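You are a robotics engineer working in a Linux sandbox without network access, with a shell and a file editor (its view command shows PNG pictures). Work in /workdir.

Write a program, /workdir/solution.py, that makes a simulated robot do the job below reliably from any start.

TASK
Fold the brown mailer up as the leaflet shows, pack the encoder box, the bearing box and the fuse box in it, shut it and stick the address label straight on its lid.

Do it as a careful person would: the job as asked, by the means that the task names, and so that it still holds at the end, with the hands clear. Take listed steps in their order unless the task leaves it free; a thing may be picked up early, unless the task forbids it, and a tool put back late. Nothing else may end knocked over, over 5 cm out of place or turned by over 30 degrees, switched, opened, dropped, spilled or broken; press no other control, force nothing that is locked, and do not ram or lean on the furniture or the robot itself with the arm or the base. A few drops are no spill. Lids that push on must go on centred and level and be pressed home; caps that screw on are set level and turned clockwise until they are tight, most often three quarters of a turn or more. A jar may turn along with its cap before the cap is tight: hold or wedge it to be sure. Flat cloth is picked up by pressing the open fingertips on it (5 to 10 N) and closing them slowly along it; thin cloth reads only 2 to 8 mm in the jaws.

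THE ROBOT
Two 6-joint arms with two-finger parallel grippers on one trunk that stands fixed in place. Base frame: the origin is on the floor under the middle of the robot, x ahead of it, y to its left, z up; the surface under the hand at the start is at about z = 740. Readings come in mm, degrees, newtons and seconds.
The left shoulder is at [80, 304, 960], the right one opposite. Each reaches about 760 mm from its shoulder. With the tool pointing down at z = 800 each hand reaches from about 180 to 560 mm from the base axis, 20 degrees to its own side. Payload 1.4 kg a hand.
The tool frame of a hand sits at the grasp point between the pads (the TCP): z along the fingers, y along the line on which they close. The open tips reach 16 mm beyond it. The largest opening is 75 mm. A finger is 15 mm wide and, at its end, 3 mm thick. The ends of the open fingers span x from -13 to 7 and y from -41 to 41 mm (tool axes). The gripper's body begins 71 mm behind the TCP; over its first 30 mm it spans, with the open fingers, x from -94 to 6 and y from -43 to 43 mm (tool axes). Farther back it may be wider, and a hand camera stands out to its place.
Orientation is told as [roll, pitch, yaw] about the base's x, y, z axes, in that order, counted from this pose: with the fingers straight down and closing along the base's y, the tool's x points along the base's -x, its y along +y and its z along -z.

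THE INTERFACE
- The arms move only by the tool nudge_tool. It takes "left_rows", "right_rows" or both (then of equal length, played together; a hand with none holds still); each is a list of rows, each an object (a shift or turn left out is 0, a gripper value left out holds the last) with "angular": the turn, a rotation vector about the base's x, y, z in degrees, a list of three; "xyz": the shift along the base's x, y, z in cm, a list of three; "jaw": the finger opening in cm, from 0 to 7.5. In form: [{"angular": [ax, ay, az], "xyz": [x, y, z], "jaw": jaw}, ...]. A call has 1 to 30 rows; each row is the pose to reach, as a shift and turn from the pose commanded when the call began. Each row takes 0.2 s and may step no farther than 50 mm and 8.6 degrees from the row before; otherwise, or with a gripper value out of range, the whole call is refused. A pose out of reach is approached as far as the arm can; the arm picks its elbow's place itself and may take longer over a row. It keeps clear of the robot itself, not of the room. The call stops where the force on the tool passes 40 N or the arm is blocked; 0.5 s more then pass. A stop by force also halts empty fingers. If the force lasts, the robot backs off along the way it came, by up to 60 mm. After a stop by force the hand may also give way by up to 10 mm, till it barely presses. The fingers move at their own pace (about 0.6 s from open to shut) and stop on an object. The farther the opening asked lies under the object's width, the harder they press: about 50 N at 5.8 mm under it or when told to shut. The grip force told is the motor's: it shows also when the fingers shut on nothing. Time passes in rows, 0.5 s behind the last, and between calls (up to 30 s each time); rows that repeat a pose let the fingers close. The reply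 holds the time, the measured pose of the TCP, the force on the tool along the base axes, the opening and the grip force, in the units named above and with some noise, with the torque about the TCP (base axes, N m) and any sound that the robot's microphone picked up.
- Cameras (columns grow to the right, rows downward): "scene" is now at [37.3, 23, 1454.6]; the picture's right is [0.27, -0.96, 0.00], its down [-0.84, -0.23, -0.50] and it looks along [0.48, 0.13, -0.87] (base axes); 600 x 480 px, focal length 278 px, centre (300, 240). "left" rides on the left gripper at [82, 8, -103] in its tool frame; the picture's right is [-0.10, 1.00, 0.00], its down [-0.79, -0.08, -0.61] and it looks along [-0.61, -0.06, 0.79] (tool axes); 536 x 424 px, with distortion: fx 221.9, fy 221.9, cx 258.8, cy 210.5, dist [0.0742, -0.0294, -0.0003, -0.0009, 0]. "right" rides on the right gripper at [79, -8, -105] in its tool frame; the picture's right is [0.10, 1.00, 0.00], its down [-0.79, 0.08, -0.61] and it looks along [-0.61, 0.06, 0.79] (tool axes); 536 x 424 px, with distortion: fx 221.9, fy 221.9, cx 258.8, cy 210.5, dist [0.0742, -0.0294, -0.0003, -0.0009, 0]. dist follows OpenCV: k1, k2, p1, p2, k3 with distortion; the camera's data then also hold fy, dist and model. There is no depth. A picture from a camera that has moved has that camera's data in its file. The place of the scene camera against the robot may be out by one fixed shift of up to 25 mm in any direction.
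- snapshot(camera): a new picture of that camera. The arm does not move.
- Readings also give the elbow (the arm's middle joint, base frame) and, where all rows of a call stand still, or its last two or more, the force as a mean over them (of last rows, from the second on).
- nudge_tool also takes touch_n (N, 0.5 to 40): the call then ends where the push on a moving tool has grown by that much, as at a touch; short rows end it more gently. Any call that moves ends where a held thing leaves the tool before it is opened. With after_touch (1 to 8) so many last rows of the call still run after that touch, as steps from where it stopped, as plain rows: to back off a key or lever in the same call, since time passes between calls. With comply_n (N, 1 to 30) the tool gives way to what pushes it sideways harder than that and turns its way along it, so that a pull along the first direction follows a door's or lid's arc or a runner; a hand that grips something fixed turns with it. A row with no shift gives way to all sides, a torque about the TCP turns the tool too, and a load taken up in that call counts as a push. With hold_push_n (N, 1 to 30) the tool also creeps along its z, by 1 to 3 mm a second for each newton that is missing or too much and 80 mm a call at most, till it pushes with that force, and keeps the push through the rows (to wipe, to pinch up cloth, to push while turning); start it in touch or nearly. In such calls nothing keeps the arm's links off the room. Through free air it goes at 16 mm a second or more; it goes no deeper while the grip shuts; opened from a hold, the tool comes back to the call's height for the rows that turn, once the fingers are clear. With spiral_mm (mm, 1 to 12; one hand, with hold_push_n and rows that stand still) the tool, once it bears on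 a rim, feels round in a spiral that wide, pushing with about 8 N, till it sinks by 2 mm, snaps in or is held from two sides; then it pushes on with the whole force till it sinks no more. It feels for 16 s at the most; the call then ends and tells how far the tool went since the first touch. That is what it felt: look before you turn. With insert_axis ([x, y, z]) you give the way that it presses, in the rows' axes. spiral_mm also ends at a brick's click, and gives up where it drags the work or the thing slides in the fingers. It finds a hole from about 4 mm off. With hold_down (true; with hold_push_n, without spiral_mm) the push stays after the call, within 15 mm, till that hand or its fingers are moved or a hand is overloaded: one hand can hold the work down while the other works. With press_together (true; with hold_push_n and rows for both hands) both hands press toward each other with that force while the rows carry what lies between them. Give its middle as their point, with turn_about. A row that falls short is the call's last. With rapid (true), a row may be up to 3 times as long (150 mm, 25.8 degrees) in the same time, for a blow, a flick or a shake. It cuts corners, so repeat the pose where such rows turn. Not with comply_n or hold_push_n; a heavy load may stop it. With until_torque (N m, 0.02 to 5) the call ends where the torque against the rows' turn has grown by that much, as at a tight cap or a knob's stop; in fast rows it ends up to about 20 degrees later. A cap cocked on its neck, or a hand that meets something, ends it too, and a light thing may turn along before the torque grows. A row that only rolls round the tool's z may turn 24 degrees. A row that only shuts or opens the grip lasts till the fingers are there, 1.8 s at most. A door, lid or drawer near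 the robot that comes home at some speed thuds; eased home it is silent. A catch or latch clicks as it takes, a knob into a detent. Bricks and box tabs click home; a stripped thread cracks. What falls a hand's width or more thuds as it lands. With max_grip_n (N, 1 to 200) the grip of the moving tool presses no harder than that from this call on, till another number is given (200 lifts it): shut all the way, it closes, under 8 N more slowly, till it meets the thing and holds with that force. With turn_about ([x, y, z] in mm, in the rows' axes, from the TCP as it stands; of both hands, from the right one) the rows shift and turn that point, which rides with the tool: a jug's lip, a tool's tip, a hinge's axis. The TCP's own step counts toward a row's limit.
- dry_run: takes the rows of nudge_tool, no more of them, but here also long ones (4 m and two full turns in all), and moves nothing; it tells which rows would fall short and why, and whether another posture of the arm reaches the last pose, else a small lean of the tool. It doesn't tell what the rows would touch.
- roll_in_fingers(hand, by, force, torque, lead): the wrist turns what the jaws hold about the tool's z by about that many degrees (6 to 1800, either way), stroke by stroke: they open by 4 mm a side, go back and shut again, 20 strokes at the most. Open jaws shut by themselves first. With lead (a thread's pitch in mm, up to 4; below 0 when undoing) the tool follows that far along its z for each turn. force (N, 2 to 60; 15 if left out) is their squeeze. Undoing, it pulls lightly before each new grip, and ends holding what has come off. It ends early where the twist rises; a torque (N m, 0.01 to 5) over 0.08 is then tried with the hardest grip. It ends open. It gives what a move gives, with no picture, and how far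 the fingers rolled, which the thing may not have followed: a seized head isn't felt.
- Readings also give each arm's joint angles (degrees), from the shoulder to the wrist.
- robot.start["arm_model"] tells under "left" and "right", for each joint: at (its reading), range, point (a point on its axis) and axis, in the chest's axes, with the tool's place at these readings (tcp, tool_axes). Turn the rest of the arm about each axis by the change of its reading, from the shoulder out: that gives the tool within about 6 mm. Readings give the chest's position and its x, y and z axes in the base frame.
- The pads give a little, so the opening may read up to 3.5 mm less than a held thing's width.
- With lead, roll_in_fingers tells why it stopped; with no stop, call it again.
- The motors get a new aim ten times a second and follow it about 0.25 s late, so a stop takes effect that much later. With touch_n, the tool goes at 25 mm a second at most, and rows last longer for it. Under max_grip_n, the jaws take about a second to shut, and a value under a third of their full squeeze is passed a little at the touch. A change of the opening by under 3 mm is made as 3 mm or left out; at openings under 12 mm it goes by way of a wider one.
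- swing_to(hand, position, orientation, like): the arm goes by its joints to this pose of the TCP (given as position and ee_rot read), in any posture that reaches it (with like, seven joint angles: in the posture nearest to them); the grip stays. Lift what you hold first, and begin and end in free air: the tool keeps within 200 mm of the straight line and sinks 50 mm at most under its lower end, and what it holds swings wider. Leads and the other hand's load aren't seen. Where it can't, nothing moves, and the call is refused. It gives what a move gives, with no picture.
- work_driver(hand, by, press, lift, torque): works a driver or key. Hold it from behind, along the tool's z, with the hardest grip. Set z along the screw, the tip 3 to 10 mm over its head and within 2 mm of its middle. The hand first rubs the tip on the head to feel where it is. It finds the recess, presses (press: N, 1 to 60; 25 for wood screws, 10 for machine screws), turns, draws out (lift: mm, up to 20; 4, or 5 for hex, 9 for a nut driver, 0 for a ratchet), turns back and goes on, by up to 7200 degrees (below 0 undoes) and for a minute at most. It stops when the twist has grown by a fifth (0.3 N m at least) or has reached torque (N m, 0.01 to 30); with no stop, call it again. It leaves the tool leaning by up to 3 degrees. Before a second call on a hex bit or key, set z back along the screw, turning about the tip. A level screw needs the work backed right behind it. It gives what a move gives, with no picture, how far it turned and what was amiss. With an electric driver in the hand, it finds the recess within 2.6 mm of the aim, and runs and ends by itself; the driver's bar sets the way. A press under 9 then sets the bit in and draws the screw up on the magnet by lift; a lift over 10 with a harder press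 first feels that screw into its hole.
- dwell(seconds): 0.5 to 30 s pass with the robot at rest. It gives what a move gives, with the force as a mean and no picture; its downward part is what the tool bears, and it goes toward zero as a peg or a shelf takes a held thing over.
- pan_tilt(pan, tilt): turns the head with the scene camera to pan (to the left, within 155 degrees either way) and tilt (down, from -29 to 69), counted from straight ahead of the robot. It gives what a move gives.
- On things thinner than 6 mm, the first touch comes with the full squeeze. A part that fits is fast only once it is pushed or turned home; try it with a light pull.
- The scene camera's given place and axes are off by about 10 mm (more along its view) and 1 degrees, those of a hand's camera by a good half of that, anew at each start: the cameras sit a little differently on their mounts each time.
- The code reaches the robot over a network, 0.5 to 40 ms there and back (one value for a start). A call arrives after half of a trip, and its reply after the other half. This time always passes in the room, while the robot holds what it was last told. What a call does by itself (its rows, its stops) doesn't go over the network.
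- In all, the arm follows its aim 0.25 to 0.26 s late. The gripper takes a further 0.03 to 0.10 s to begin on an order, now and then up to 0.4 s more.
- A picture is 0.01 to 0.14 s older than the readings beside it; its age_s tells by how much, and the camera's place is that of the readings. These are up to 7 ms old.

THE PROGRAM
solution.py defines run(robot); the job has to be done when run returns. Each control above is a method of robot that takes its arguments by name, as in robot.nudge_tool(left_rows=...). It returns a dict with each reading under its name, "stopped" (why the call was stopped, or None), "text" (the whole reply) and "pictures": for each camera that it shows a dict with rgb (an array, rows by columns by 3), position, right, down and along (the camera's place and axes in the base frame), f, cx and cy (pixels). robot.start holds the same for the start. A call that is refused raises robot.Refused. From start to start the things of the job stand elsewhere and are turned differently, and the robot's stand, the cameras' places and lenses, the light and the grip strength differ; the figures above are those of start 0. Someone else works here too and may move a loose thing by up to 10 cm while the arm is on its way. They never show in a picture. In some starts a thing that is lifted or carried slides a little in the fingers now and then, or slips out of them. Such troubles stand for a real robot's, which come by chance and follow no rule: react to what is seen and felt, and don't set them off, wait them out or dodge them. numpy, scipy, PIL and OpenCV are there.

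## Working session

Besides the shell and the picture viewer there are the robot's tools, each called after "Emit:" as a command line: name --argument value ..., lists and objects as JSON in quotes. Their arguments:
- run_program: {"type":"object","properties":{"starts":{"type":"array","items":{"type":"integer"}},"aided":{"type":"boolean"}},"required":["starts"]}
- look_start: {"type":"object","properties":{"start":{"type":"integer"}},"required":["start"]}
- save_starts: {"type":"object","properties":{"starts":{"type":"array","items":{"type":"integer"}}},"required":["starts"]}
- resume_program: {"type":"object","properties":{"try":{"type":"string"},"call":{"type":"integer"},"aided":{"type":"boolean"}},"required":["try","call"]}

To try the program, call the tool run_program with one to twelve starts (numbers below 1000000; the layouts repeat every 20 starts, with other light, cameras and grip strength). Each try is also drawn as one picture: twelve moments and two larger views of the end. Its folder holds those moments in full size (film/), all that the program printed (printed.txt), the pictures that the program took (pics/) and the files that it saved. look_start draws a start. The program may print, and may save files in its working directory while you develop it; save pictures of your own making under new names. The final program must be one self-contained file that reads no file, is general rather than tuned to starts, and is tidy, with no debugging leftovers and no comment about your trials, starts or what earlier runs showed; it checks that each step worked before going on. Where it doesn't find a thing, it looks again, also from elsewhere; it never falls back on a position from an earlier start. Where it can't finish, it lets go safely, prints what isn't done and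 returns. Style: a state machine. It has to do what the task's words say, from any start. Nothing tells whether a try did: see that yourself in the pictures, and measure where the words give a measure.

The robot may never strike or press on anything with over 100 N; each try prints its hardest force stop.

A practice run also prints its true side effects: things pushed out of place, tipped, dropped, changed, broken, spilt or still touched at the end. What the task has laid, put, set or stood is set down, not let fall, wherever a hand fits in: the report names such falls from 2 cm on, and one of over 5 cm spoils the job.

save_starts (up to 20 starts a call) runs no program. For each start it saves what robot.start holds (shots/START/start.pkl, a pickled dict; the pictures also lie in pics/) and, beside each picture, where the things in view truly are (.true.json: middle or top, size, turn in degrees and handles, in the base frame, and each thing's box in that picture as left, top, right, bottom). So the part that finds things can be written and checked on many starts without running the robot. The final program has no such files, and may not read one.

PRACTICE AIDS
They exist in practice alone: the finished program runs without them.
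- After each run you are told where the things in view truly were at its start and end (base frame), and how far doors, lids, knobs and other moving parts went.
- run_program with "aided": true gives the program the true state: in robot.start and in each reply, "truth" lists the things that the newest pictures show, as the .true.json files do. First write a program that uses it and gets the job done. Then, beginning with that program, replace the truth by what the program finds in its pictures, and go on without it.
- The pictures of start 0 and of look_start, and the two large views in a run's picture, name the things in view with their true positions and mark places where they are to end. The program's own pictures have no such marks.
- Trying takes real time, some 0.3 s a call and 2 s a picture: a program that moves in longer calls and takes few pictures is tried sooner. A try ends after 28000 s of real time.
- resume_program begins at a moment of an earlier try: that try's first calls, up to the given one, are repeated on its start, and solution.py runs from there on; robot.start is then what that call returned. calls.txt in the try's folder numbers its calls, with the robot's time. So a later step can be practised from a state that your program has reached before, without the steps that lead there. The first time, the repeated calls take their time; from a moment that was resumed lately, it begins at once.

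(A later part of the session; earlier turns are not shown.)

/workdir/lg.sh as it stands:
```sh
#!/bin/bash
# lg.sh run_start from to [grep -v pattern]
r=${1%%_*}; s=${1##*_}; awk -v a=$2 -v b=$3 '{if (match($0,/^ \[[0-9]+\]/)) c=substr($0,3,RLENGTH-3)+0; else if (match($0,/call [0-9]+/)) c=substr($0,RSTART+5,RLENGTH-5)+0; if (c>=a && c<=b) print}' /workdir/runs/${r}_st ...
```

Emit:
run_program --starts '[8,9,10,11,12,13,14,15,16,17,18,19]' --aided true

```text
start 8: the simulator could not run this start; take another

start 9: the program ran to its end; ended at 1953 s after 1029 calls; force stops 0; side effects: none; picture: runs/158_start9/film.png
truly, at the start (base frame, mm): brown mailer middle [297.0, 105.0, 741.0], turned -91.0 degrees; encoder box middle [259.0, 439.0, 748.0], turned -134.0 degrees; brown mailer inside top [301.0, 105.0, 743.0], turned -91.0 degrees; bearing box middle [445.0, 417.0, 748.0], turned 8.0 degrees; fuse box middle [493.0, 330.0, 748.0], turned 146.0 degrees; address label middle [352.0, -218.0, 815.0], turned -124.0 degrees; brown mailer right outer wall middle [294.0, -20.0, 741.0], turned to -0.0 degrees (shut 90.0, open 0.0); brown mailer right front ear middle [213.0, 1.0, 741.0], turned to -0.0 degrees (shut 90.0, open 0.0); brown mailer right wall top middle [293.0, -60.0, 741.0], turned to -0.0 degrees (shut 90.0, open 0.0); brown mailer right back ear middle [376.0, -2.0, 741.0], turned to 0.0 degrees (shut 90.0, open 0.0); brown mailer right inner wall middle [293.0, -99.0, 741.0], turned to -0.0 degrees (shut 90.0, open 0.0); brown mailer front wall middle [214.0, 107.0, 741.0], turned to -0.0 degrees (shut 90.0, open 0.0); brown mailer back wall middle [380.0, 103.0, 741.0], turned to -0.0 degrees (shut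 90.0, open 0.0); brown mailer right lid wing middle [457.0, -2.0, 741.0], turned to 0.0 degrees (shut 90.0, open 0.0); brown mailer lid middle [461.0, 102.0, 741.0], turned to -0.0 degrees (shut 90.0, open 0.0); brown mailer left front ear middle [218.0, 212.0, 741.0], turned to -0.0 degrees (shut 90.0, open 0.0)
truly, at the end (base frame, mm): address label middle [370.0, 64.0, 814.0], turned -48.0 degrees; label feeder middle [391.0, -244.0, 777.0], turned -125.0 degrees; brown mailer left wall top middle [303.0, 145.0, 814.0], turned to 90.5 degrees (shut 90.0, open 0.0); brown mailer left outer wall middle [301.0, 147.0, 778.0], turned to 89.6 degrees (shut 90.0, open 0.0); mobile phone middle [620.0, -470.0, 744.0], turned 7.0 degrees; brown mailer left inner wall middle [306.0, 142.0, 779.0], turned to 89.0 degrees (shut 90.0, open 0.0); brown mailer left lid wing middle [312.0, 139.0, 786.0], turned to 93.9 degrees (shut 90.0, open 0.0); power bank middle [630.0, 370.0, 748.0], turned -10.0 degrees
truly, parts that move: brown mailer right outer wall turns from 90 (shut) to 0 (open) degrees: -0 at the start, -0.1 to 104.8 on the way, 89.6 at the end; brown mailer right front ear turns from 90 (shut) to 0 (open) degrees: -0 at the start, -0 to 111.7 on the way, 89.4 at the end; brown mailer right wall top turns from 90 (shut) to 0 (open) degrees: -0 at the start, -0.7 to 125.1 on the way, 90 at the end; brown mailer right back ear turns from 90 (shut) to 0 (open) degrees: 0 at the start, 0 to 114.1 on the way, 89.4 at the end; brown mailer right inner wall turns from 90 (shut) to 0 (open) degrees: -0 at the start, -0.1 to 109.5 on the way, 89.4 at the end; brown mailer front wall turns from 90 (shut) to 0 (open) degrees: -0 at the start, -0 to 108.7 on the way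, 89.3 at the end; brown mailer back wall turns from 90 (shut) to 0 (open) degrees: -0 at the start, -0.1 to 130.6 on the way, 91 at the end; brown mailer right lid wing turns from 90 (shut) to 0 (open) degrees: 0 at the start, 0 to 167.8 on the way, 89.7 at the end
centre: the mailer does not come into place
fold: failed to turn the left ears in
fold: failed to set the walls upright
The mailer is folded, packed, shut and labelled.
END done 13 3 t=1953 M[360.  81. -49.] F=89 B=91 Lid=92 T=88 Lo=90 Lt=90 Li=89 Lfe=89 Lbe=89 Lw=94 Ro=90 Rt=90 Ri=89 Rfe=89 Rbe=89 Rw=90

start 10: the simulator could not run this start; take another

start 11: the simulator could not run this start; take another

start 12: the simulator could not run this start; take another

start 13: the program ran to its end; ended at 672 s after 365 calls; force stops 0; side effects: none; picture: runs/158_start13/film.png
truly, at the start (base frame, mm): brown mailer middle [312.0, 77.0, 741.0], turned -59.0 degrees; encoder box middle [260.0, 490.0, 748.0], turned 56.0 degrees; brown mailer inside top [316.0, 79.0, 743.0], turned -59.0 degrees; bearing box middle [429.0, 453.0, 748.0], turned -19.0 degrees; fuse box middle [505.0, 344.0, 748.0], turned 80.0 degrees; address label middle [379.0, -223.0, 815.0], turned -104.0 degrees; brown mailer front wall middle [241.0, 34.0, 741.0], turned to -0.0 degrees (shut 90.0, open 0.0); brown mailer right front ear middle [296.0, -56.0, 741.0], turned to -0.0 degrees (shut 90.0, open 0.0); brown mailer right outer wall middle [376.0, -31.0, 741.0], turned to -0.0 degrees (shut 90.0, open 0.0); brown mailer left front ear middle [189.0, 126.0, 741.0], turned to -0.0 degrees (shut 90.0, open 0.0); brown mailer right wall top middle [397.0, -65.0, 741.0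], turned to -0.0 degrees (shut 90.0, open 0.0); brown mailer back wall middle [384.0, 119.0, 741.0], turned to -0.0 degrees (shut 90.0, open 0.0); brown mailer left inner wall middle [208.0, 252.0, 741.0], turned to -0.0 degrees (shut 90.0, open 0.0); brown mailer right back ear middle [436.0, 28.0, 741.0], turned to 0.0 degrees (shut 90.0, open 0.0); brown mailer left outer wall middle [249.0, 184.0, 741.0], turned to -0.0 degrees (shut 90.0, open 0.0); brown mailer left wall top middle [228.0, 218.0, 741.0], turned to -0.0 degrees (shut 90.0, open 0.0)
truly, at the end (base frame, mm): brown mailer middle [352.0, 27.0, 741.0], turned -110.0 degrees; encoder box middle [264.0, 600.0, 748.0], turned 57.0 degrees; brown mailer inside top [356.0, 26.0, 743.0], turned -110.0 degrees; bearing box middle [429.0, 453.0, 748.0], turned -19.0 degrees; fuse box middle [310.0, 512.0, 748.0], turned 41.0 degrees; address label middle [379.0, -223.0, 815.0], turned -104.0 degrees; label feeder middle [425.0, -234.0, 777.0], turned -104.0 degrees; brown mailer left inner wall middle [420.0, 219.0, 747.0], turned to 8.0 degrees (shut 90.0, open 0.0); brown mailer right inner wall middle [284.0, -165.0, 742.0], turned to -0.0 degrees (shut 90.0, open 0.0); brown mailer left wall top middle [407.0, 183.0, 742.0], turned to 0.1 degrees (shut 90.0, open 0.0); brown mailer left front ear middle [335.0, 136.0, 780.0], turned to 54.2 degrees (shut 90.0, open 0.0); brown mailer left outer wall middle [394.0, 145.0, 742.0], turned to 0.0 degrees (shut 90.0, open 0.0); brown mailer right wall top middle [297.0, -128.0, 742.0], turned to 0.0 degrees (shut 90.0, open 0.0)
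truly, parts that move: brown mailer front wall turns from 90 (shut) to 0 (open) degrees: -0 at the start, -0 to 110.6 on the way, 54.6 at the end; brown mailer right front ear turns from 90 (shut) to 0 (open) degrees: -0 at the start, -0.2 to 0.1 on the way, -0.2 at the end; brown mailer right outer wall turns from 90 (shut) to 0 (open) degrees: -0 at the start, -0 to 0.3 on the way, -0 at the end; brown mailer left front ear turns from 90 (shut) to 0 (open) degrees: -0 at the start, -0 to 108.7 on the way, 54.2 at the end; brown mailer right wall top turns from 90 (shut) to 0 (open) degrees: -0 at the start, -0.1 to -0 on the way, 0 at the end; brown mailer back wall turns from 90 (shut) to 0 (open) degrees: -0 at the start, -0 to 129.8 on the way, 52.9 at the end; brown mailer left inner wall turns from 90 (shut) to 0 (open) degrees: -0 at the start, -0 to 26.8 on the way, 8 at the end; brown mailer right back ear turns from 90 (shut) to 0 (open) degrees: 0 at the start, 0 to 0.2 on the way, 0.2 at the end
fold: a move was cut short (out of reach)
fold: a move was cut short (out of reach)
fold: a move was cut short (out of reach)
fold: a move was cut short (out of reach)
Gave up in the state 'fold'. Not done: roll the left side in, turn the right ears in, roll the right side in, set the walls upright, fold the right wing, fold the left wing, open the lid, bend the tuck flap, pack the encoder box, pack the bearing box, pack the fuse box, shut the lid, stick the label on.
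END fold 5 0 t=672 M[ 352.   27. -110.] F=55 B=53 T=14 Li=8 Lfe=54 Lbe=54

start 14: the program did not end by itself; ended at 272 s after 171 calls; force stops 0; side effects: none; picture: runs/158_start14/film.png
truly, at the start (base frame, mm): brown mailer middle [236.0, -8.0, 741.0], turned -89.0 degrees; encoder box middle [221.0, 291.0, 748.0], turned 124.0 degrees; brown mailer inside top [240.0, -8.0, 743.0], turned -89.0 degrees; bearing box middle [405.0, 459.0, 748.0], turned 178.0 degrees; fuse box middle [351.0, 372.0, 748.0], turned 5.0 degrees; address label middle [464.0, -269.0, 815.0], turned -56.0 degrees; brown mailer back wall middle [319.0, -7.0, 741.0], turned to -0.0 degrees (shut 90.0, open 0.0); brown mailer front wall middle [153.0, -10.0, 741.0], turned to -0.0 degrees (shut 90.0, open 0.0); brown mailer right back ear middle [319.0, -112.0, 741.0], turned to 0.0 degrees (shut 90.0, open 0.0); brown mailer left back ear middle [315.0, 99.0, 741.0], turned to 0.0 degrees (shut 90.0, open 0.0); brown mailer right outer wall middle [238.0, -133.0, 741.0], turned to -0.0 degrees (shut 90.0, open 0.0); brown mailer left outer wall middle [233.0, 117.0, 741.0], turned to -0.0 degrees (shut 90.0, open 0.0); brown mailer lid middle [400.0, -5.0, 741.0], turned to -0.0 degrees (shut 90.0, open 0.0); brown mailer right front ear middle [156.0, -115.0, 741.0], turned to -0.0 degrees (shut 90.0, open 0.0); brown mailer left front ear middle [152.0, 96.0, 741.0], turned to -0.0 degrees (shut 90.0, open 0.0); brown mailer right wall top middle [239.0, -173.0, 741.0], turned to -0.0 degrees (shut 90.0, open 0.0)
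truly, at the end (base frame, mm): brown mailer middle [340.0, 7.0, 742.0], turned -5.0 degrees; encoder box middle [306.0, 433.0, 748.0], turned -152.0 degrees; brown mailer inside top [340.0, 11.0, 743.0], turned -5.0 degrees; bearing box middle [405.0, 459.0, 748.0], turned 178.0 degrees; fuse box middle [274.0, 539.0, 748.0], turned 47.0 degrees; address label middle [464.0, -269.0, 815.0], turned -56.0 degrees; brown mailer left front ear middle [228.0, -65.0, 742.0], turned to 0.4 degrees (shut 90.0, open 0.0); brown mailer left lid wing middle [252.0, 179.0, 742.0], turned to 0.2 degrees (shut 90.0, open 0.0); brown mailer front wall middle [332.0, -75.0, 742.0], turned to 0.0 degrees (shut 90.0, open 0.0); brown mailer left outer wall middle [215.0, 18.0, 742.0], turned to 0.0 degrees (shut 90.0, open 0.0); brown mailer tuck flap middle [362.0, 246.0, 752.0], turned to 19.1 degrees (shut 90.0, open 0.0); brown mailer lid middle [355.0, 171.0, 742.0], turned to -0.0 degrees (shut 90.0, open 0.0); brown mailer left back ear middle [242.0, 98.0, 742.0], turned to 0.2 degrees (shut 90.0, open 0.0); brown mailer left wall top middle [176.0, 22.0, 742.0], turned to -0.1 degrees (shut 90.0, open 0.0); brown mailer back wall middle [347.0, 90.0, 742.0], turned to -0.0 degrees (shut 90.0, open 0.0); brown mailer left inner wall middle [137.0, 25.0, 741.0], turned to -0.1 degrees (shut 90.0, open 0.0)
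truly, parts that move: brown mailer back wall turns from 90 (shut) to 0 (open) degrees: -0 at the start, -0.1 to -0 on the way, -0 at the end; brown mailer front wall turns from 90 (shut) to 0 (open) degrees: -0 at the start, -0 to -0 on the way, 0 at the end; brown mailer right back ear turns from 90 (shut) to 0 (open) degrees: 0 at the start, -0.1 to 0.1 on the way, 0.1 at the end; brown mailer left back ear turns from 90 (shut) to 0 (open) degrees: 0 at the start, 0 to 0.2 on the way, 0.2 at the end; brown mailer right outer wall turns from 90 (shut) to 0 (open) degrees: -0 at the start, -0 to -0 on the way, 0 at the end; brown mailer left outer wall turns from 90 (shut) to 0 (open) degrees: -0 at the start, -0 to -0 on the way, 0 at the end; brown mailer lid turns from 90 (shut) to 0 (open) degrees: -0 at the start, -0 to -0 on the way, -0 at the end; brown mailer right front ear turns from 90 (shut) to 0 (open) degrees: -0 at the start, -0 to 0.3 on the way, 0.3 at the end

start 15: the program ran to its end; ended at 602 s after 334 calls; force stops 1, the hardest at 40 N; side effects: none; picture: runs/158_start15/film.png
truly, at the start (base frame, mm): brown mailer middle [269.0, -53.0, 741.0], turned -81.0 degrees; encoder box middle [358.0, 211.0, 748.0], turned 65.0 degrees; brown mailer inside top [273.0, -53.0, 743.0], turned -81.0 degrees; bearing box middle [231.0, 300.0, 748.0], turned -40.0 degrees; fuse box middle [502.0, 292.0, 748.0], turned 30.0 degrees; address label middle [318.0, -391.0, 815.0], turned -121.0 degrees; brown mailer left inner wall middle [235.0, 147.0, 741.0], turned to -0.0 degrees (shut 90.0, open 0.0); brown mailer left wall top middle [241.0, 109.0, 741.0], turned to -0.0 degrees (shut 90.0, open 0.0); brown mailer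 left back ear middle [332.0, 64.0, 741.0], turned to 0.0 degrees (shut 90.0, open 0.0); brown mailer left outer wall middle [248.0, 70.0, 741.0], turned to -0.0 degrees (shut 90.0, open 0.0); brown mailer front wall middle [187.0, -67.0, 741.0], turned to -0.0 degrees (shut 90.0, open 0.0); brown mailer left lid wing middle [412.0, 75.0, 741.0], turned to 0.0 degrees (shut 90.0, open 0.0); brown mailer back wall middle [351.0, -40.0, 741.0], turned to -0.0 degrees (shut 90.0, open 0.0); brown mailer right outer wall middle [289.0, -177.0, 741.0], turned to -0.0 degrees (shut 90.0, open 0.0); brown mailer right front ear middle [206.0, -171.0, 741.0], turned to -0.0 degrees (shut 90.0, open 0.0); brown mailer right back ear middle [366.0, -144.0, 741.0], turned to 0.0 degrees (shut 90.0, open 0.0)
truly, at the end (base frame, mm): brown mailer middle [322.0, 44.0, 742.0], turned -6.0 degrees; encoder box middle [507.0, 451.0, 748.0], turned 18.0 degrees; brown mailer inside top [322.0, 48.0, 743.0], turned -6.0 degrees; bearing box middle [342.0, 496.0, 748.0], turned 34.0 degrees; fuse box middle [434.0, 527.0, 748.0], turned 31.0 degrees; address label middle [318.0, -391.0, 815.0], turned -121.0 degrees; label feeder middle [358.0, -415.0, 777.0], turned -121.0 degrees; brown mailer tuck flap middle [348.0, 283.0, 752.0], turned to 19.1 degrees (shut 90.0, open 0.0); brown mailer left lid wing middle [237.0, 217.0, 742.0], turned to 0.2 degrees (shut 90.0, open 0.0); brown mailer lid middle [340.0, 207.0, 742.0], turned to -0.0 degrees (shut 90.0, open 0.0); mobile phone middle [620.0, -520.0, 744.0], turned 7.0 degrees; brown mailer right lid wing middle [442.0, 195.0, 742.0], turned to 0.5 degrees (shut 90.0, open 0.0); brown mailer left back ear middle [226.0, 136.0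, 742.0], turned to 0.2 degrees (shut 90.0, open 0.0)
truly, parts that move: brown mailer left inner wall turns from 90 (shut) to 0 (open) degrees: -0 at the start, -0 to 0.1 on the way, 0 at the end; brown mailer left wall top turns from 90 (shut) to 0 (open) degrees: -0 at the start, -0 to 0.1 on the way, -0 at the end; brown mailer left back ear turns from 90 (shut) to 0 (open) degrees: 0 at the start, 0 to 0.3 on the way, 0.2 at the end; brown mailer left outer wall turns from 90 (shut) to 0 (open) degrees: -0 at the start, -0 to 0.2 on the way, 0.1 at the end; brown mailer front wall turns from 90 (shut) to 0 (open) degrees: -0 at the start, -0 to 0.1 on the way, 0 at the end; brown mailer left lid wing turns from 90 (shut) to 0 (open) degrees: 0 at the start, 0 to 0.2 on the way, 0.2 at the end; brown mailer back wall turns from 90 (shut) to 0 (open) degrees: -0 at the start, -0.1 to -0 on the way, 0 at the end; brown mailer right outer wall turns from 90 (shut) to 0 (open) degrees: -0 at the start, -0.1 to 0.1 on the way, 0 at the end
clear: the left hand holds 0 mm instead of 42 to 51
clear: the left hand is held up 47 mm from where it should be
centre: a move was cut short (stopped in row 5 (left hand): the force on the tool passed its limit at 40 N (the readings are from after the stop); the commanded pose is now the measured one)
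fold: a move was cut short (out of reach)
fold: a move was cut short (out of reach)
fold: a move was cut short (out of reach)
fold: a move was cut short (out of reach)
Gave up in the state 'fold'. Not done: crack the front wall, raise the back wall, raise the front wall, turn the left ears in, roll the left side in, turn the right ears in, roll the right side in, set the walls upright, fold the right wing, fold the left wing, open the lid, bend the tuck flap, pack the encoder box, pack the bearing box, pack the fuse box, shut the lid, stick the label on.
END fold 1 0 t=602 M[322.  44.  -6.] T=19

start 16: the program ran to its end; ended at 1419 s after 785 calls; force stops 0; side effects: none; picture: runs/158_start16/film.png
truly, at the start (base frame, mm): brown mailer middle [424.0, -104.0, 741.0], turned 179.0 degrees; encoder box middle [401.0, 241.0, 748.0], turned 130.0 degrees; brown mailer inside top [424.0, -108.0, 743.0], turned 179.0 degrees; bearing box middle [367.0, 131.0, 748.0], turned 64.0 degrees; fuse box middle [461.0, 330.0, 748.0], turned 0.0 degrees; address label middle [489.0, -390.0, 815.0], turned -117.0 degrees; brown mailer right outer wall middle [299.0, -101.0, 741.0], turned to -0.0 degrees (shut 90.0, open 0.0); brown mailer right wall top middle [259.0, -100.0, 741.0], turned to -0.0 degrees (shut 90.0, open 0.0); brown mailer right back ear middle [317.0, -183.0, 741.0], turned to 0.0 degrees (shut 90.0, open 0.0); brown mailer right inner wall middle [220.0, -99.0, 741.0], turned to -0.0 degrees (shut 90.0, open 0.0); brown mailer right front ear middle [321.0, -20.0, 741.0], turned to -0.0 degrees (shut 90.0, open 0.0); brown mailer back wall middle [422.0, -187.0, 741.0], turned to -0.0 degrees (shut 90.0, open 0.0); brown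 mailer right lid wing middle [317.0, -264.0, 741.0], turned to 0.0 degrees (shut 90.0, open 0.0); brown mailer front wall middle [426.0, -22.0, 741.0], turned to -0.0 degrees (shut 90.0, open 0.0); brown mailer lid middle [420.0, -269.0, 741.0], turned to -0.0 degrees (shut 90.0, open 0.0); brown mailer left back ear middle [527.0, -188.0, 741.0], turned to 0.0 degrees (shut 90.0, open 0.0)
truly, at the end (base frame, mm): brown mailer middle [322.0, -55.0, 741.0], turned -67.0 degrees; encoder box middle [411.0, 484.0, 748.0], turned -151.0 degrees; brown mailer inside top [326.0, -54.0, 743.0], turned -67.0 degrees; bearing box middle [515.0, 497.0, 748.0], turned 24.0 degrees; fuse box middle [295.0, 499.0, 748.0], turned 41.0 degrees; address label middle [489.0, -390.0, 815.0], turned -117.0 degrees; label feeder middle [530.0, -412.0, 777.0], turned -117.0 degrees; brown mailer right front ear middle [330.0, -144.0, 777.0], turned to 89.4 degrees (shut 90.0, open 0.0); brown mailer right wall top middle [355.0, -134.0, 815.0], turned to 86.9 degrees (shut 90.0, open 0.0); brown mailer right outer wall middle [356.0, -137.0, 778.0], turned to 89.6 degrees (shut 90.0, open 0.0); brown mailer right inner wall middle [353.0, -131.0, 779.0], turned to 92.5 degrees (shut 90.0, open 0.0)
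truly, parts that move: brown mailer right outer wall turns from 90 (shut) to 0 (open) degrees: -0 at the start, -0.2 to 101.8 on the way, 89.6 at the end; brown mailer right wall top turns from 90 (shut) to 0 (open) degrees: -0 at the start, -1.5 to 114.4 on the way, 86.9 at the end; brown mailer right back ear turns from 90 (shut) to 0 (open) degrees: 0 at the start, 0 to 112.2 on the way, 89.4 at the end; brown mailer right inner wall turns from 90 (shut) to 0 (open) degrees: -0 at the start, -0 to 109.1 on the way, 92.5 at the end; brown mailer right front ear turns from 90 (shut) to 0 (open) degrees: -0 at the start, -0.1 to 108 on the way, 89.4 at the end; brown mailer back wall turns from 90 (shut) to 0 (open) degrees: -0 at the start, -0.1 to 128.3 on the way, 88.8 at the end; brown mailer right lid wing turns from 90 (shut) to 0 (open) degrees: 0 at the start, 0 to 172 on the way, 93.7 at the end; brown mailer front wall turns from 90 (shut) to 0 (open) degrees: -0 at the start, -0 to 111.4 on the way, 89.5 at the end
fold: failed to turn the left ears in
fold: failed to turn the left ears in
fold: failed to turn the right ears in
fold: a move was cut short (out of reach)
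fold: a move was cut short (out of reach)
fold: a move was cut short (out of reach)
fold: a move was cut short (out of reach)
fold: a move was cut short (out of reach)
Gave up in the state 'fold'. Not done: bend the tuck flap, pack the encoder box, pack the bearing box, pack the fuse box, shut the lid, stick the label on.
END fold 12 0 t=1419 M[322. -55. -67.] F=90 B=89 Lid=-48 T=52 Lo=90 Lt=90 Li=89 Lfe=89 Lbe=89 Lw=94 Ro=90 Rt=87 Ri=92 Rfe=89 Rbe=89 Rw=94

start 17: the program ran to its end; ended at 605 s after 338 calls; force stops 1, the hardest at 40 N; side effects: none; picture: runs/158_start17/film.png
truly, at the start (base frame, mm): brown mailer middle [419.0, -168.0, 741.0], turned -50.0 degrees; encoder box middle [573.0, 164.0, 748.0], turned -149.0 degrees; brown mailer inside top [422.0, -165.0, 743.0], turned -50.0 degrees; bearing box middle [416.0, 235.0, 748.0], turned 124.0 degrees; fuse box middle [643.0, 354.0, 748.0], turned 152.0 degrees; address label middle [446.0, -454.0, 815.0], turned -69.0 degrees; brown mailer left front ear middle [289.0, -140.0, 741.0], turned to -0.0 degrees (shut 90.0, open 0.0); brown mailer front wall middle [356.0, -221.0, 741.0], turned to -0.0 degrees (shut 90.0, open 0.0); brown mailer left outer wall middle [338.0, -72.0, 741.0], turned to -0.0 degrees (shut 90.0, open 0.0); brown mailer left wall top middle [313.0, -42.0, 741.0], turned to -0.0 degrees (shut 90.0, open 0.0); brown mailer left inner wall middle [288.0, -12.0, 741.0], turned to -0.0 degrees (shut 90.0, open 0.0); brown mailer left back ear middle [413.0, -35.0, 741.0], turned to 0.0 degrees (shut 90.0, open 0.0); brown mailer back wall middle [483.0, -114.0, 741.0], turned to -0.0 degrees (shut 90.0, open 0.0); brown mailer right front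 ear middle [425.0, -301.0, 741.0], turned to -0.0 degrees (shut 90.0, open 0.0); brown mailer right outer wall middle [500.0, -263.0, 741.0], turned to -0.0 degrees (shut 90.0, open 0.0); brown mailer left lid wing middle [477.0, 16.0, 741.0], turned to 0.0 degrees (shut 90.0, open 0.0)
truly, at the end (base frame, mm): brown mailer middle [348.0, 49.0, 742.0], turned 1.0 degrees; encoder box middle [439.0, 498.0, 748.0], turned -153.0 degrees; brown mailer inside top [348.0, 53.0, 743.0], turned 1.0 degrees; bearing box middle [521.0, 447.0, 748.0], turned -173.0 degrees; fuse box middle [332.0, 497.0, 748.0], turned -145.0 degrees; address label middle [446.0, -454.0, 815.0], turned -69.0 degrees; label feeder middle [490.0, -437.0, 777.0], turned -69.0 degrees; brown mailer tuck flap middle [345.0, 289.0, 754.0], turned to 21.8 degrees (shut 90.0, open 0.0); brown mailer left lid wing middle [242.0, 210.0, 742.0], turned to 0.9 degrees (shut 90.0, open 0.0); brown mailer lid middle [346.0, 213.0, 742.0], turned to -0.1 degrees (shut 90.0, open 0.0); brown mailer right lid wing middle [449.0, 213.0, 742.0], turned to 0.1 degrees (shut 90.0, open 0.0); brown mailer left back ear middle [242.0, 129.0, 742.0], turned to 0.1 degrees (shut 90.0, open 0.0)
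truly, parts that move: brown mailer left front ear turns from 90 (shut) to 0 (open) degrees: -0 at the start, -0 to 0.2 on the way, 0.2 at the end; brown mailer front wall turns from 90 (shut) to 0 (open) degrees: -0 at the start, -0 to -0 on the way, 0 at the end; brown mailer left outer wall turns from 90 (shut) to 0 (open) degrees: -0 at the start, -1.2 to -0 on the way, -0.7 at the end; brown mailer left wall top turns from 90 (shut) to 0 (open) degrees: -0 at the start, -0.1 to -0 on the way, -0.1 at the end; brown mailer left inner wall turns from 90 (shut) to 0 (open) degrees: -0 at the start, -0 to -0 on the way, -0 at the end; brown mailer left back ear turns from 90 (shut) to 0 (open) degrees: 0 at the start, 0 to 0.1 on the way, 0.1 at the end; brown mailer back wall turns from 90 (shut) to 0 (open) degrees: -0 at the start, -0 to -0 on the way, 0 at the end; brown mailer right front ear turns from 90 (shut) to 0 (open) degrees: -0 at the start, -0 to 0.2 on the way, 0.2 at the end
centre: a move was cut short (stopped in row 2 (left hand): the force on the tool passed its limit at 40 N (the readings are from after the stop); the commanded pose is now the measured one)
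fold: failed to crack the tuck flap
fold: a move was cut short (out of reach)
fold: a move was cut short (out of reach)
fold: a move was cut short (out of reach)
fold: a move was cut short (out of reach)
Gave up in the state 'fold'. Not done: crack the front wall, raise the back wall, raise the front wall, turn the left ears in, roll the left side in, turn the right ears in, roll the right side in, set the walls upright, fold the right wing, fold the left wing, open the lid, bend the tuck flap, pack the encoder box, pack the bearing box, pack the fuse box, shut the lid, stick the label on.
END fold 1 0 t=605 M[348.  49.   1.] T=22

start 18: the program ran to its end; ended at 1078 s after 584 calls; force stops 0; side effects: none; picture: runs/158_start18/film.png
truly, at the start (base frame, mm): brown mailer middle [464.0, -8.0, 741.0], turned -32.0 degrees; encoder box middle [299.0, 261.0, 748.0], turned 104.0 degrees; brown mailer inside top [466.0, -5.0, 743.0], turned -32.0 degrees; bearing box middle [569.0, 388.0, 748.0], turned 168.0 degrees; fuse box middle [472.0, 344.0, 748.0], turned -89.0 degrees; address label middle [427.0, -339.0, 815.0], turned -67.0 degrees; label feeder middle [470.0, -320.0, 777.0], turned -67.0 degrees; brown mailer left inner wall middle [291.0, 100.0, 741.0], turned to -0.0 degrees (shut 90.0, open 0.0); brown mailer left back ear middle [417.0, 117.0, 741.0], turned to 0.0 degrees (shut 90.0, open 0.0); brown mailer left lid wing middle [462.0, 185.0, 741.0], turned to 0.0 degrees (shut 90.0, open 0.0); brown mailer left wall top middle [324.0, 79.0, 741.0], turned to -0.0 degrees (shut 90.0, open 0.0); brown mailer left outer wall middle [358.0, 58.0, 741.0], turned to -0.0 degrees (shut 90.0, open 0.0); brown mailer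 back wall middle [508.0, 63.0, 741.0], turned to -0.0 degrees (shut 90.0, open 0.0); brown mailer lid middle [551.0, 132.0, 741.0], turned to -0.0 degrees (shut 90.0, open 0.0); brown mailer left front ear middle [331.0, -21.0, 741.0], turned to -0.0 degrees (shut 90.0, open 0.0); brown mailer tuck flap middle [592.0, 198.0, 741.0], turned to -0.0 degrees (shut 90.0, open 0.0)
truly, at the end (base frame, mm): brown mailer middle [415.0, 53.0, 741.0], turned 90.0 degrees; encoder box middle [412.0, 493.0, 748.0], turned 28.0 degrees; brown mailer inside top [411.0, 53.0, 743.0], turned 90.0 degrees; bearing box middle [290.0, 507.0, 748.0], turned -139.0 degrees; fuse box middle [356.0, 585.0, 748.0], turned -136.0 degrees; address label middle [427.0, -339.0, 815.0], turned -67.0 degrees; label feeder middle [470.0, -320.0, 777.0], turned -67.0 degrees; brown mailer right inner wall middle [417.0, 251.0, 770.0], turned to 9.7 degrees (shut 90.0, open 0.0); brown mailer right lid wing middle [303.0, 157.0, 837.0], turned to 0.1 degrees (shut 90.0, open 0.0); brown mailer right wall top middle [416.0, 217.0, 752.0], turned to 11.4 degrees (shut 90.0, open 0.0); brown mailer right back ear middle [357.0, 156.0, 775.0], turned to 25.5 degrees (shut 90.0, open 0.0); brown mailer right outer wall middle [416.0, 177.0, 746.0], turned to 7.5 degrees (shut 90.0, open 0.0)
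truly, parts that move: brown mailer left inner wall turns from 90 (shut) to 0 (open) degrees: -0 at the start, -0 to 109.3 on the way, 86.4 at the end; brown mailer left back ear turns from 90 (shut) to 0 (open) degrees: 0 at the start, 0 to 113.9 on the way, 88.5 at the end; brown mailer left lid wing turns from 90 (shut) to 0 (open) degrees: 0 at the start, 0 to 0.1 on the way, 0.1 at the end; brown mailer left wall top turns from 90 (shut) to 0 (open) degrees: -0 at the start, -0.1 to 128.1 on the way, 93 at the end; brown mailer left outer wall turns from 90 (shut) to 0 (open) degrees: -0 at the start, -0.1 to 106.1 on the way, 88.7 at the end; brown mailer back wall turns from 90 (shut) to 0 (open) degrees: -0 at the start, -0.1 to 127.9 on the way, 55.2 at the end; brown mailer lid turns from 90 (shut) to 0 (open) degrees: -0 at the start, -4.6 to 1.2 on the way, -0.5 at the end; brown mailer left front ear turns from 90 (shut) to 0 (open) degrees: -0 at the start, -0 to 112.8 on the way, 88.4 at the end
fold: failed to roll the right side in
fold: failed to roll the right side in
fold: failed to roll the right side in
fold: failed to roll the right side in
Gave up in the state 'fold'. Not done: roll the right side in, set the walls upright, fold the right wing, fold the left wing, open the lid, bend the tuck flap, pack the encoder box, pack the bearing box, pack the fuse box, shut the lid, stick the label on.
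END fold 7 0 t=1078 M[415.  53.  90.] F=46 B=55 T=16 Lo=89 Lt=93 Li=86 Lfe=88 Lbe=88 Ro=8 Rt=11 Ri=10 Rfe=45 Rbe=26

start 19: the program ran to its end; ended at 1515 s after 832 calls; force stops 1, the hardest at 40 N; side effects: none; picture: runs/158_start19/film.png
truly, at the start (base frame, mm): brown mailer middle [451.0, 8.0, 741.0], turned -73.0 degrees; encoder box middle [472.0, 424.0, 748.0], turned -57.0 degrees; brown mailer inside top [455.0, 9.0, 743.0], turned -73.0 degrees; bearing box middle [528.0, 270.0, 748.0], turned 175.0 degrees; fuse box middle [567.0, 354.0, 748.0], turned 97.0 degrees; address label middle [538.0, -283.0, 815.0], turned -93.0 degrees; label feeder middle [585.0, -286.0, 777.0], turned -93.0 degrees; brown mailer right front ear middle [405.0, -117.0, 741.0], turned to -0.0 degrees (shut 90.0, open 0.0); brown mailer right inner wall middle [512.0, -186.0, 741.0], turned to -0.0 degrees (shut 90.0, open 0.0); brown mailer right wall top middle [501.0, -149.0, 741.0], turned to -0.0 degrees (shut 90.0, open 0.0); brown mailer right outer wall middle [489.0, -111.0, 741.0], turned to -0.0 degrees (shut 90.0, open 0.0); brown mailer left inner wall middle [391.0, 203.0, 741.0], turned to -0.0 degrees (shut 90.0, open 0.0)
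truly, at the end (base frame, mm): brown mailer middle [389.0, 58.0, 741.0], turned -48.0 degrees; fuse box middle [391.0, 57.0, 783.0], turned -48.0 degrees; address label middle [538.0, -283.0, 815.0], turned -93.0 degrees; brown mailer left wall top middle [332.0, 122.0, 814.0], turned to 90.4 degrees (shut 90.0, open 0.0); brown mailer left lid wing middle [333.0, 113.0, 822.0], turned to 89.2 degrees (shut 90.0, open 0.0); brown mailer left outer wall middle [330.0, 124.0, 778.0], turned to 89.6 degrees (shut 90.0, open 0.0); label feeder middle [585.0, -286.0, 777.0], turned -93.0 degrees; brown mailer left inner wall middle [334.0, 119.0, 779.0], turned to 89.0 degrees (shut 90.0, open 0.0)
truly, parts that move: brown mailer right front ear turns from 90 (shut) to 0 (open) degrees: -0 at the start, -0.1 to 109.5 on the way, 89.4 at the end; brown mailer right inner wall turns from 90 (shut) to 0 (open) degrees: -0 at the start, -0 to 100.3 on the way, 88.7 at the end; brown mailer right wall top turns from 90 (shut) to 0 (open) degrees: -0 at the start, -0.5 to 121.8 on the way, 91.3 at the end; brown mailer right outer wall turns from 90 (shut) to 0 (open) degrees: -0 at the start, -0.1 to 103.8 on the way, 89.6 at the end; brown mailer left inner wall turns from 90 (shut) to 0 (open) degrees: -0 at the start, -0.1 to 96.3 on the way, 89 at the end; brown mailer left wall top turns from 90 (shut) to 0 (open) degrees: -0 at the start, -0.1 to 128.7 on the way, 90.4 at the end; brown mailer back wall turns from 90 (shut) to 0 (open) degrees: -0 at the start, -0 to 128.8 on the way, 91 at the end; brown mailer front wall turns from 90 (shut) to 0 (open) degrees: -0 at the start, -0 to 108.8 on the way, 91 at the end
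clear: the left hand holds 0 mm instead of 36 to 45
centre: a move was cut short (stopped in row 3 (left hand): the force on the tool passed its limit at 40 N (the readings are from after the stop); the commanded pose is now the measured one)
fold: a move was cut short (out of reach)
shut: the lid is not shut
shut: the lid is not shut
shut: the lid is not shut
shut: the lid is not shut
Gave up in the state 'shut'. Not done: shut the lid, stick the label on.
END shut 13 3 t=1514 M[389.  58. -48.] F=91 B=91 Lid=49 T=53 Lo=90 Lt=90 Li=89 Lfe=89 Lbe=89 Lw=89 Ro=90 Rt=91 Ri=89 Rfe=89 Rbe=89 Rw=91
```

```bash
cd /workdir; free -m | head -2; ls runs | grep '^158'; cat runs/158_start14/printed.txt | tail -5; tail -3 runs/158_start14/log.txt | cut -c1-150; for s in 13 15 16 17 19; do echo "-- $s"; grep -A1 'SHORT' runs/158_start$s/log.txt | grep -v '^--' | cut -c1-210 | head -5; done
```

```text
               total        used        free      shared  buff/cache   available
Mem:            3984         296        3761          13         101        3688
158_start10
158_start11
158_start12
158_start13
158_start14
158_start15
158_start16
158_start17
158_start18
158_start19
158_start8
158_start9
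 [165] crack: l[-18,235,23] e[-2,2,1] w62.8 M[340.   7.  -5.]  |l f-:Lid-1 f-:T-1 f+:T-0
 [166] crack: l[-15,248,64] e[1,2,2] w68.8 M[340.   7.  -5.] T=19 |l 
 [171] SEE 3v 772/900 d[7.8 2.1 0.1] T=20/19
-- 13
   SHORT 279 right hand out of reach, approached as far as the arm can: row 7 (row 7: the arm would meet the robot's body; short by 3.0 mm and 1.0 degrees)
 [279] press<hold: r[76,-35,-4] e[0,0,0] w0.0 F[0,0,16] M[ 368.   71. -111.]  |r f-:floor-2 f+:floor-1
   SHORT 280 right hand out of reach, approached as far as the arm can: row 1 (row 1: the arm would meet the robot's body; short by 3.0 mm and 0.0 degrees)
 [280] free_hands: r[76,-35,-4] e[0,0,0] w0.0 F[-1,0,17]  |r f-:floor-2 f+:floor-2
   SHORT 312 right hand out of reach, approached as far as the arm can: row 5 (row 5: the arm would meet the robot's body; short by 4.0 mm and 1.0 degrees)
-- 15
   SHORT 263 left hand out of reach, approached as far as the arm can: row 15 (row 15: the arm would meet the other arm; short by 7.0 mm and 1.0 degrees)
!! TROUBLE fold1 a move was cut short (out of reach)
   SHORT 281 left hand out of reach, approached as far as the arm can: row 15 (row 15: the arm would meet the other arm; short by 6.0 mm and 1.0 degrees)
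!! TROUBLE fold1 a move was cut short (out of reach)
   SHORT 302 left hand out of reach, approached as far as the arm can: row 15 (row 15: the arm would meet the other arm; short by 8.0 mm and 1.0 degrees)
-- 16
   SHORT 671 left hand out of reach, approached as far as the arm can: row 4 (row 4: the arm would meet the other arm; short by 3.0 mm and 0.0 degrees)
 [671] open_lid: l[-42,6,185] e[0,0,0] w0.0  |l 
   SHORT 707 left hand out of reach, approached as far as the arm can: row 13 (row 13: the arm would meet the other arm; short by 6.0 mm and 1.0 degrees)
 [707] bend_tuck: l[-1,131,103] e[0,0,0] w2.4 M[401.  50. -55.] Lid=-93 T=103 |l f-:T1 f+:T-2@[5,2,-21]
   SHORT 708 left hand out of reach, approached as far as the arm can: row 1 (row 1: the arm would meet the other arm; short by 7.0 mm and 1.0 degrees)
-- 17
   SHORT 264 left hand out of reach, approached as far as the arm can: row 9 (row 9: the arm would meet the other arm; short by 12.0 mm and 6.0 degrees)
!! TROUBLE fold1 a move was cut short (out of reach)
   SHORT 285 left hand out of reach, approached as far as the arm can: row 13 (row 13: the arm would meet the other arm; short by 24.0 mm and 5.0 degrees)
!! TROUBLE fold1 a move was cut short (out of reach)
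   SHORT 306 left hand out of reach, approached as far as the arm can: row 13 (row 13: the arm would meet the other arm; short by 25.0 mm and 5.0 degrees)
-- 19
   SHORT 618 left hand out of reach, approached as far as the arm can: row 14 (row 14: the arm would meet the other arm; short by 6.0 mm and 1.0 degrees)
 [618] bend_tuck: l[2,128,96] e[0,0,0] w2.4 M[404.  52. -55.] Lid=-97 T=111 |l f-:T0 f+:T-2@[5,1,-20]
   SHORT 619 left hand out of reach, approached as far as the arm can: row 1 (row 1: the arm would meet the other arm; short by 7.0 mm and 2.0 degrees)
 [619] free_hands: l[3,129,97] e[0,0,0] w22.4 M[404.  52. -55.] Lid=-74 T=83 |l f-:Lid0 f+:T-4@[2,13,-60] body:T-4
```

```bash
cd /workdir && W=190 ./lg.sh 158_15 245 283; echo; W=190 ./lg.sh 158_17 250 266; grep -n '^26[2-4] ' runs/158_start17/calls.txt | cut -c1-200; grep -n 'def trunk_gap' -B8 -A14 src/a_geom.py; grep -n 'def spine' -A8 src/a_geom.py
```

```text
 [245] crack: l[-14,246,63] e[1,1,1] w65.8 M[322 44 -6] T=19
 [250] SEE 3v 704/868 d[-0.7 0.4 0.2] T=19/19
== fold1 crack the front wall call 250 t=458 real=1214 M[322 44 -6] T=19
 [257] GLANCE False d[-0.7 0.4 0.2]
 [262] SEE 3v 702/863 d[-0.7 0.5 0.2] 
 ROUTE left penalty [0 0] ends [20 -41]
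 SHORT 263 left hand out of reach, approached as far as the arm can: row 15 (row 15: the arm would meet the other arm; short by 7.0 mm and 1.0 degrees)
!! TROUBLE fold1 a move was cut short (out of reach)
 [264] free_hands: l[8,0,150] e[-4,4,-14] w74.8 
 resync left
 [271] SEE 3v 705/867 d[-0.6 0.6 0.2] F=-0/0
== fold1 crack the front wall call 271 t=494 real=1265 M[322 44 -6] T=19
 [275] GLANCE False d[-0.6 0.6 0.2]
 [280] SEE 3v 706/867 d[-0.5 0.2 0.2] 
 ROUTE left penalty [0 0] ends [20 -42]
 SHORT 281 left hand out of reach, approached as far as the arm can: row 15 (row 15: the arm would meet the other arm; short by 6.0 mm and 1.0 degrees)
!! TROUBLE fold1 a move was cut short (out of reach)
 [282] free_hands: l[9,-2,147] e[-2,2,-17] w74.8 
 resync left

 [254] SEE 3v 552/658 d[13.5 -4.7 -1.1] T=22/22
== fold1 crack the front wall call 254 t=461 real=1237 M[348 49 1] T=22
 [258] GLANCE False d[13.5 -4.7 -1.1]
 [263] SEE 3v 555/655 d[13 -5.8 -1.2] 
 ROUTE left penalty [0 2300] ends [20 -40]
 SHORT 264 left hand out of reach, approached as far as the arm can: row 9 (row 9: the arm would meet the other arm; short by 12.0 mm and 6.0 degrees)
!! TROUBLE fold1 a move was cut short (out of reach)
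 [265] free_hands: l[-40,-2,141] e[8,-9,-9] w75.0 
 resync left
262:262 479.1 s snapshot
263:263 479.3 s snapshot
264:264 482.8 s nudge_tool
202-    parts = hand_parts(width)
203-    return np.vstack([((part[:, None] + part) / 2)[np.triu_indices(len(part))] for part in parts])
204-
205-
206-BULK = np.array([(x, s * y, z) for x, y, z in ((-9, 34, -6), (-6, 48, -57), (-75, 39, -64), (83, 8, -123)) for s in (-1, 1)] + [(-34, 0, -173)], float)
207-BULK_RADII = np.array([23, 23, 24, 24, 33, 33, 19, 19, 36])         # balls around the hand that the robot keeps off itself
208-
209-
210:def trunk_gap(bulk):
211-    """How far a hand, given by its BULK points along the last axis but one, keeps off the robot's shelf and shoulders."""
212-    x, y, z = np.moveaxis(bulk, -1, 0)
213-    outside = lambda *beyond: np.linalg.norm(np.maximum(beyond, 0), axis=0) + np.minimum(np.max(beyond, 0), 0)
214-    shelf, shoulder = outside(x - 156, np.abs(y) - 428, z - 858), outside(np.hypot(x - 60, np.abs(y) - 300) - 62, z - 1000)
215-    return (np.min([shelf, shoulder, x - 40], 0) - BULK_RADII).min(-1) - 5
140:    def spine(self, q):
141-        """Points along the arm from the shoulder to the end of the wrist's motor."""
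142-        _, points, axes = self.chain(q)
143-        return np.vstack([points[1:5], points[4] - 45 * self.sign * axes[4]])
144-
145-    def inverse(self, pose):
146-        """Joint angles for a pose, or a stack of poses; beyond reach the elbow's angle comes out under its limit."""
147-        x, y, up = np.moveaxis(pose.p - pose.R @ WRIST_TO_TCP - self.root, -1, 0)
148-        azimuth = np.degrees(np.arctan2(y, x))
```

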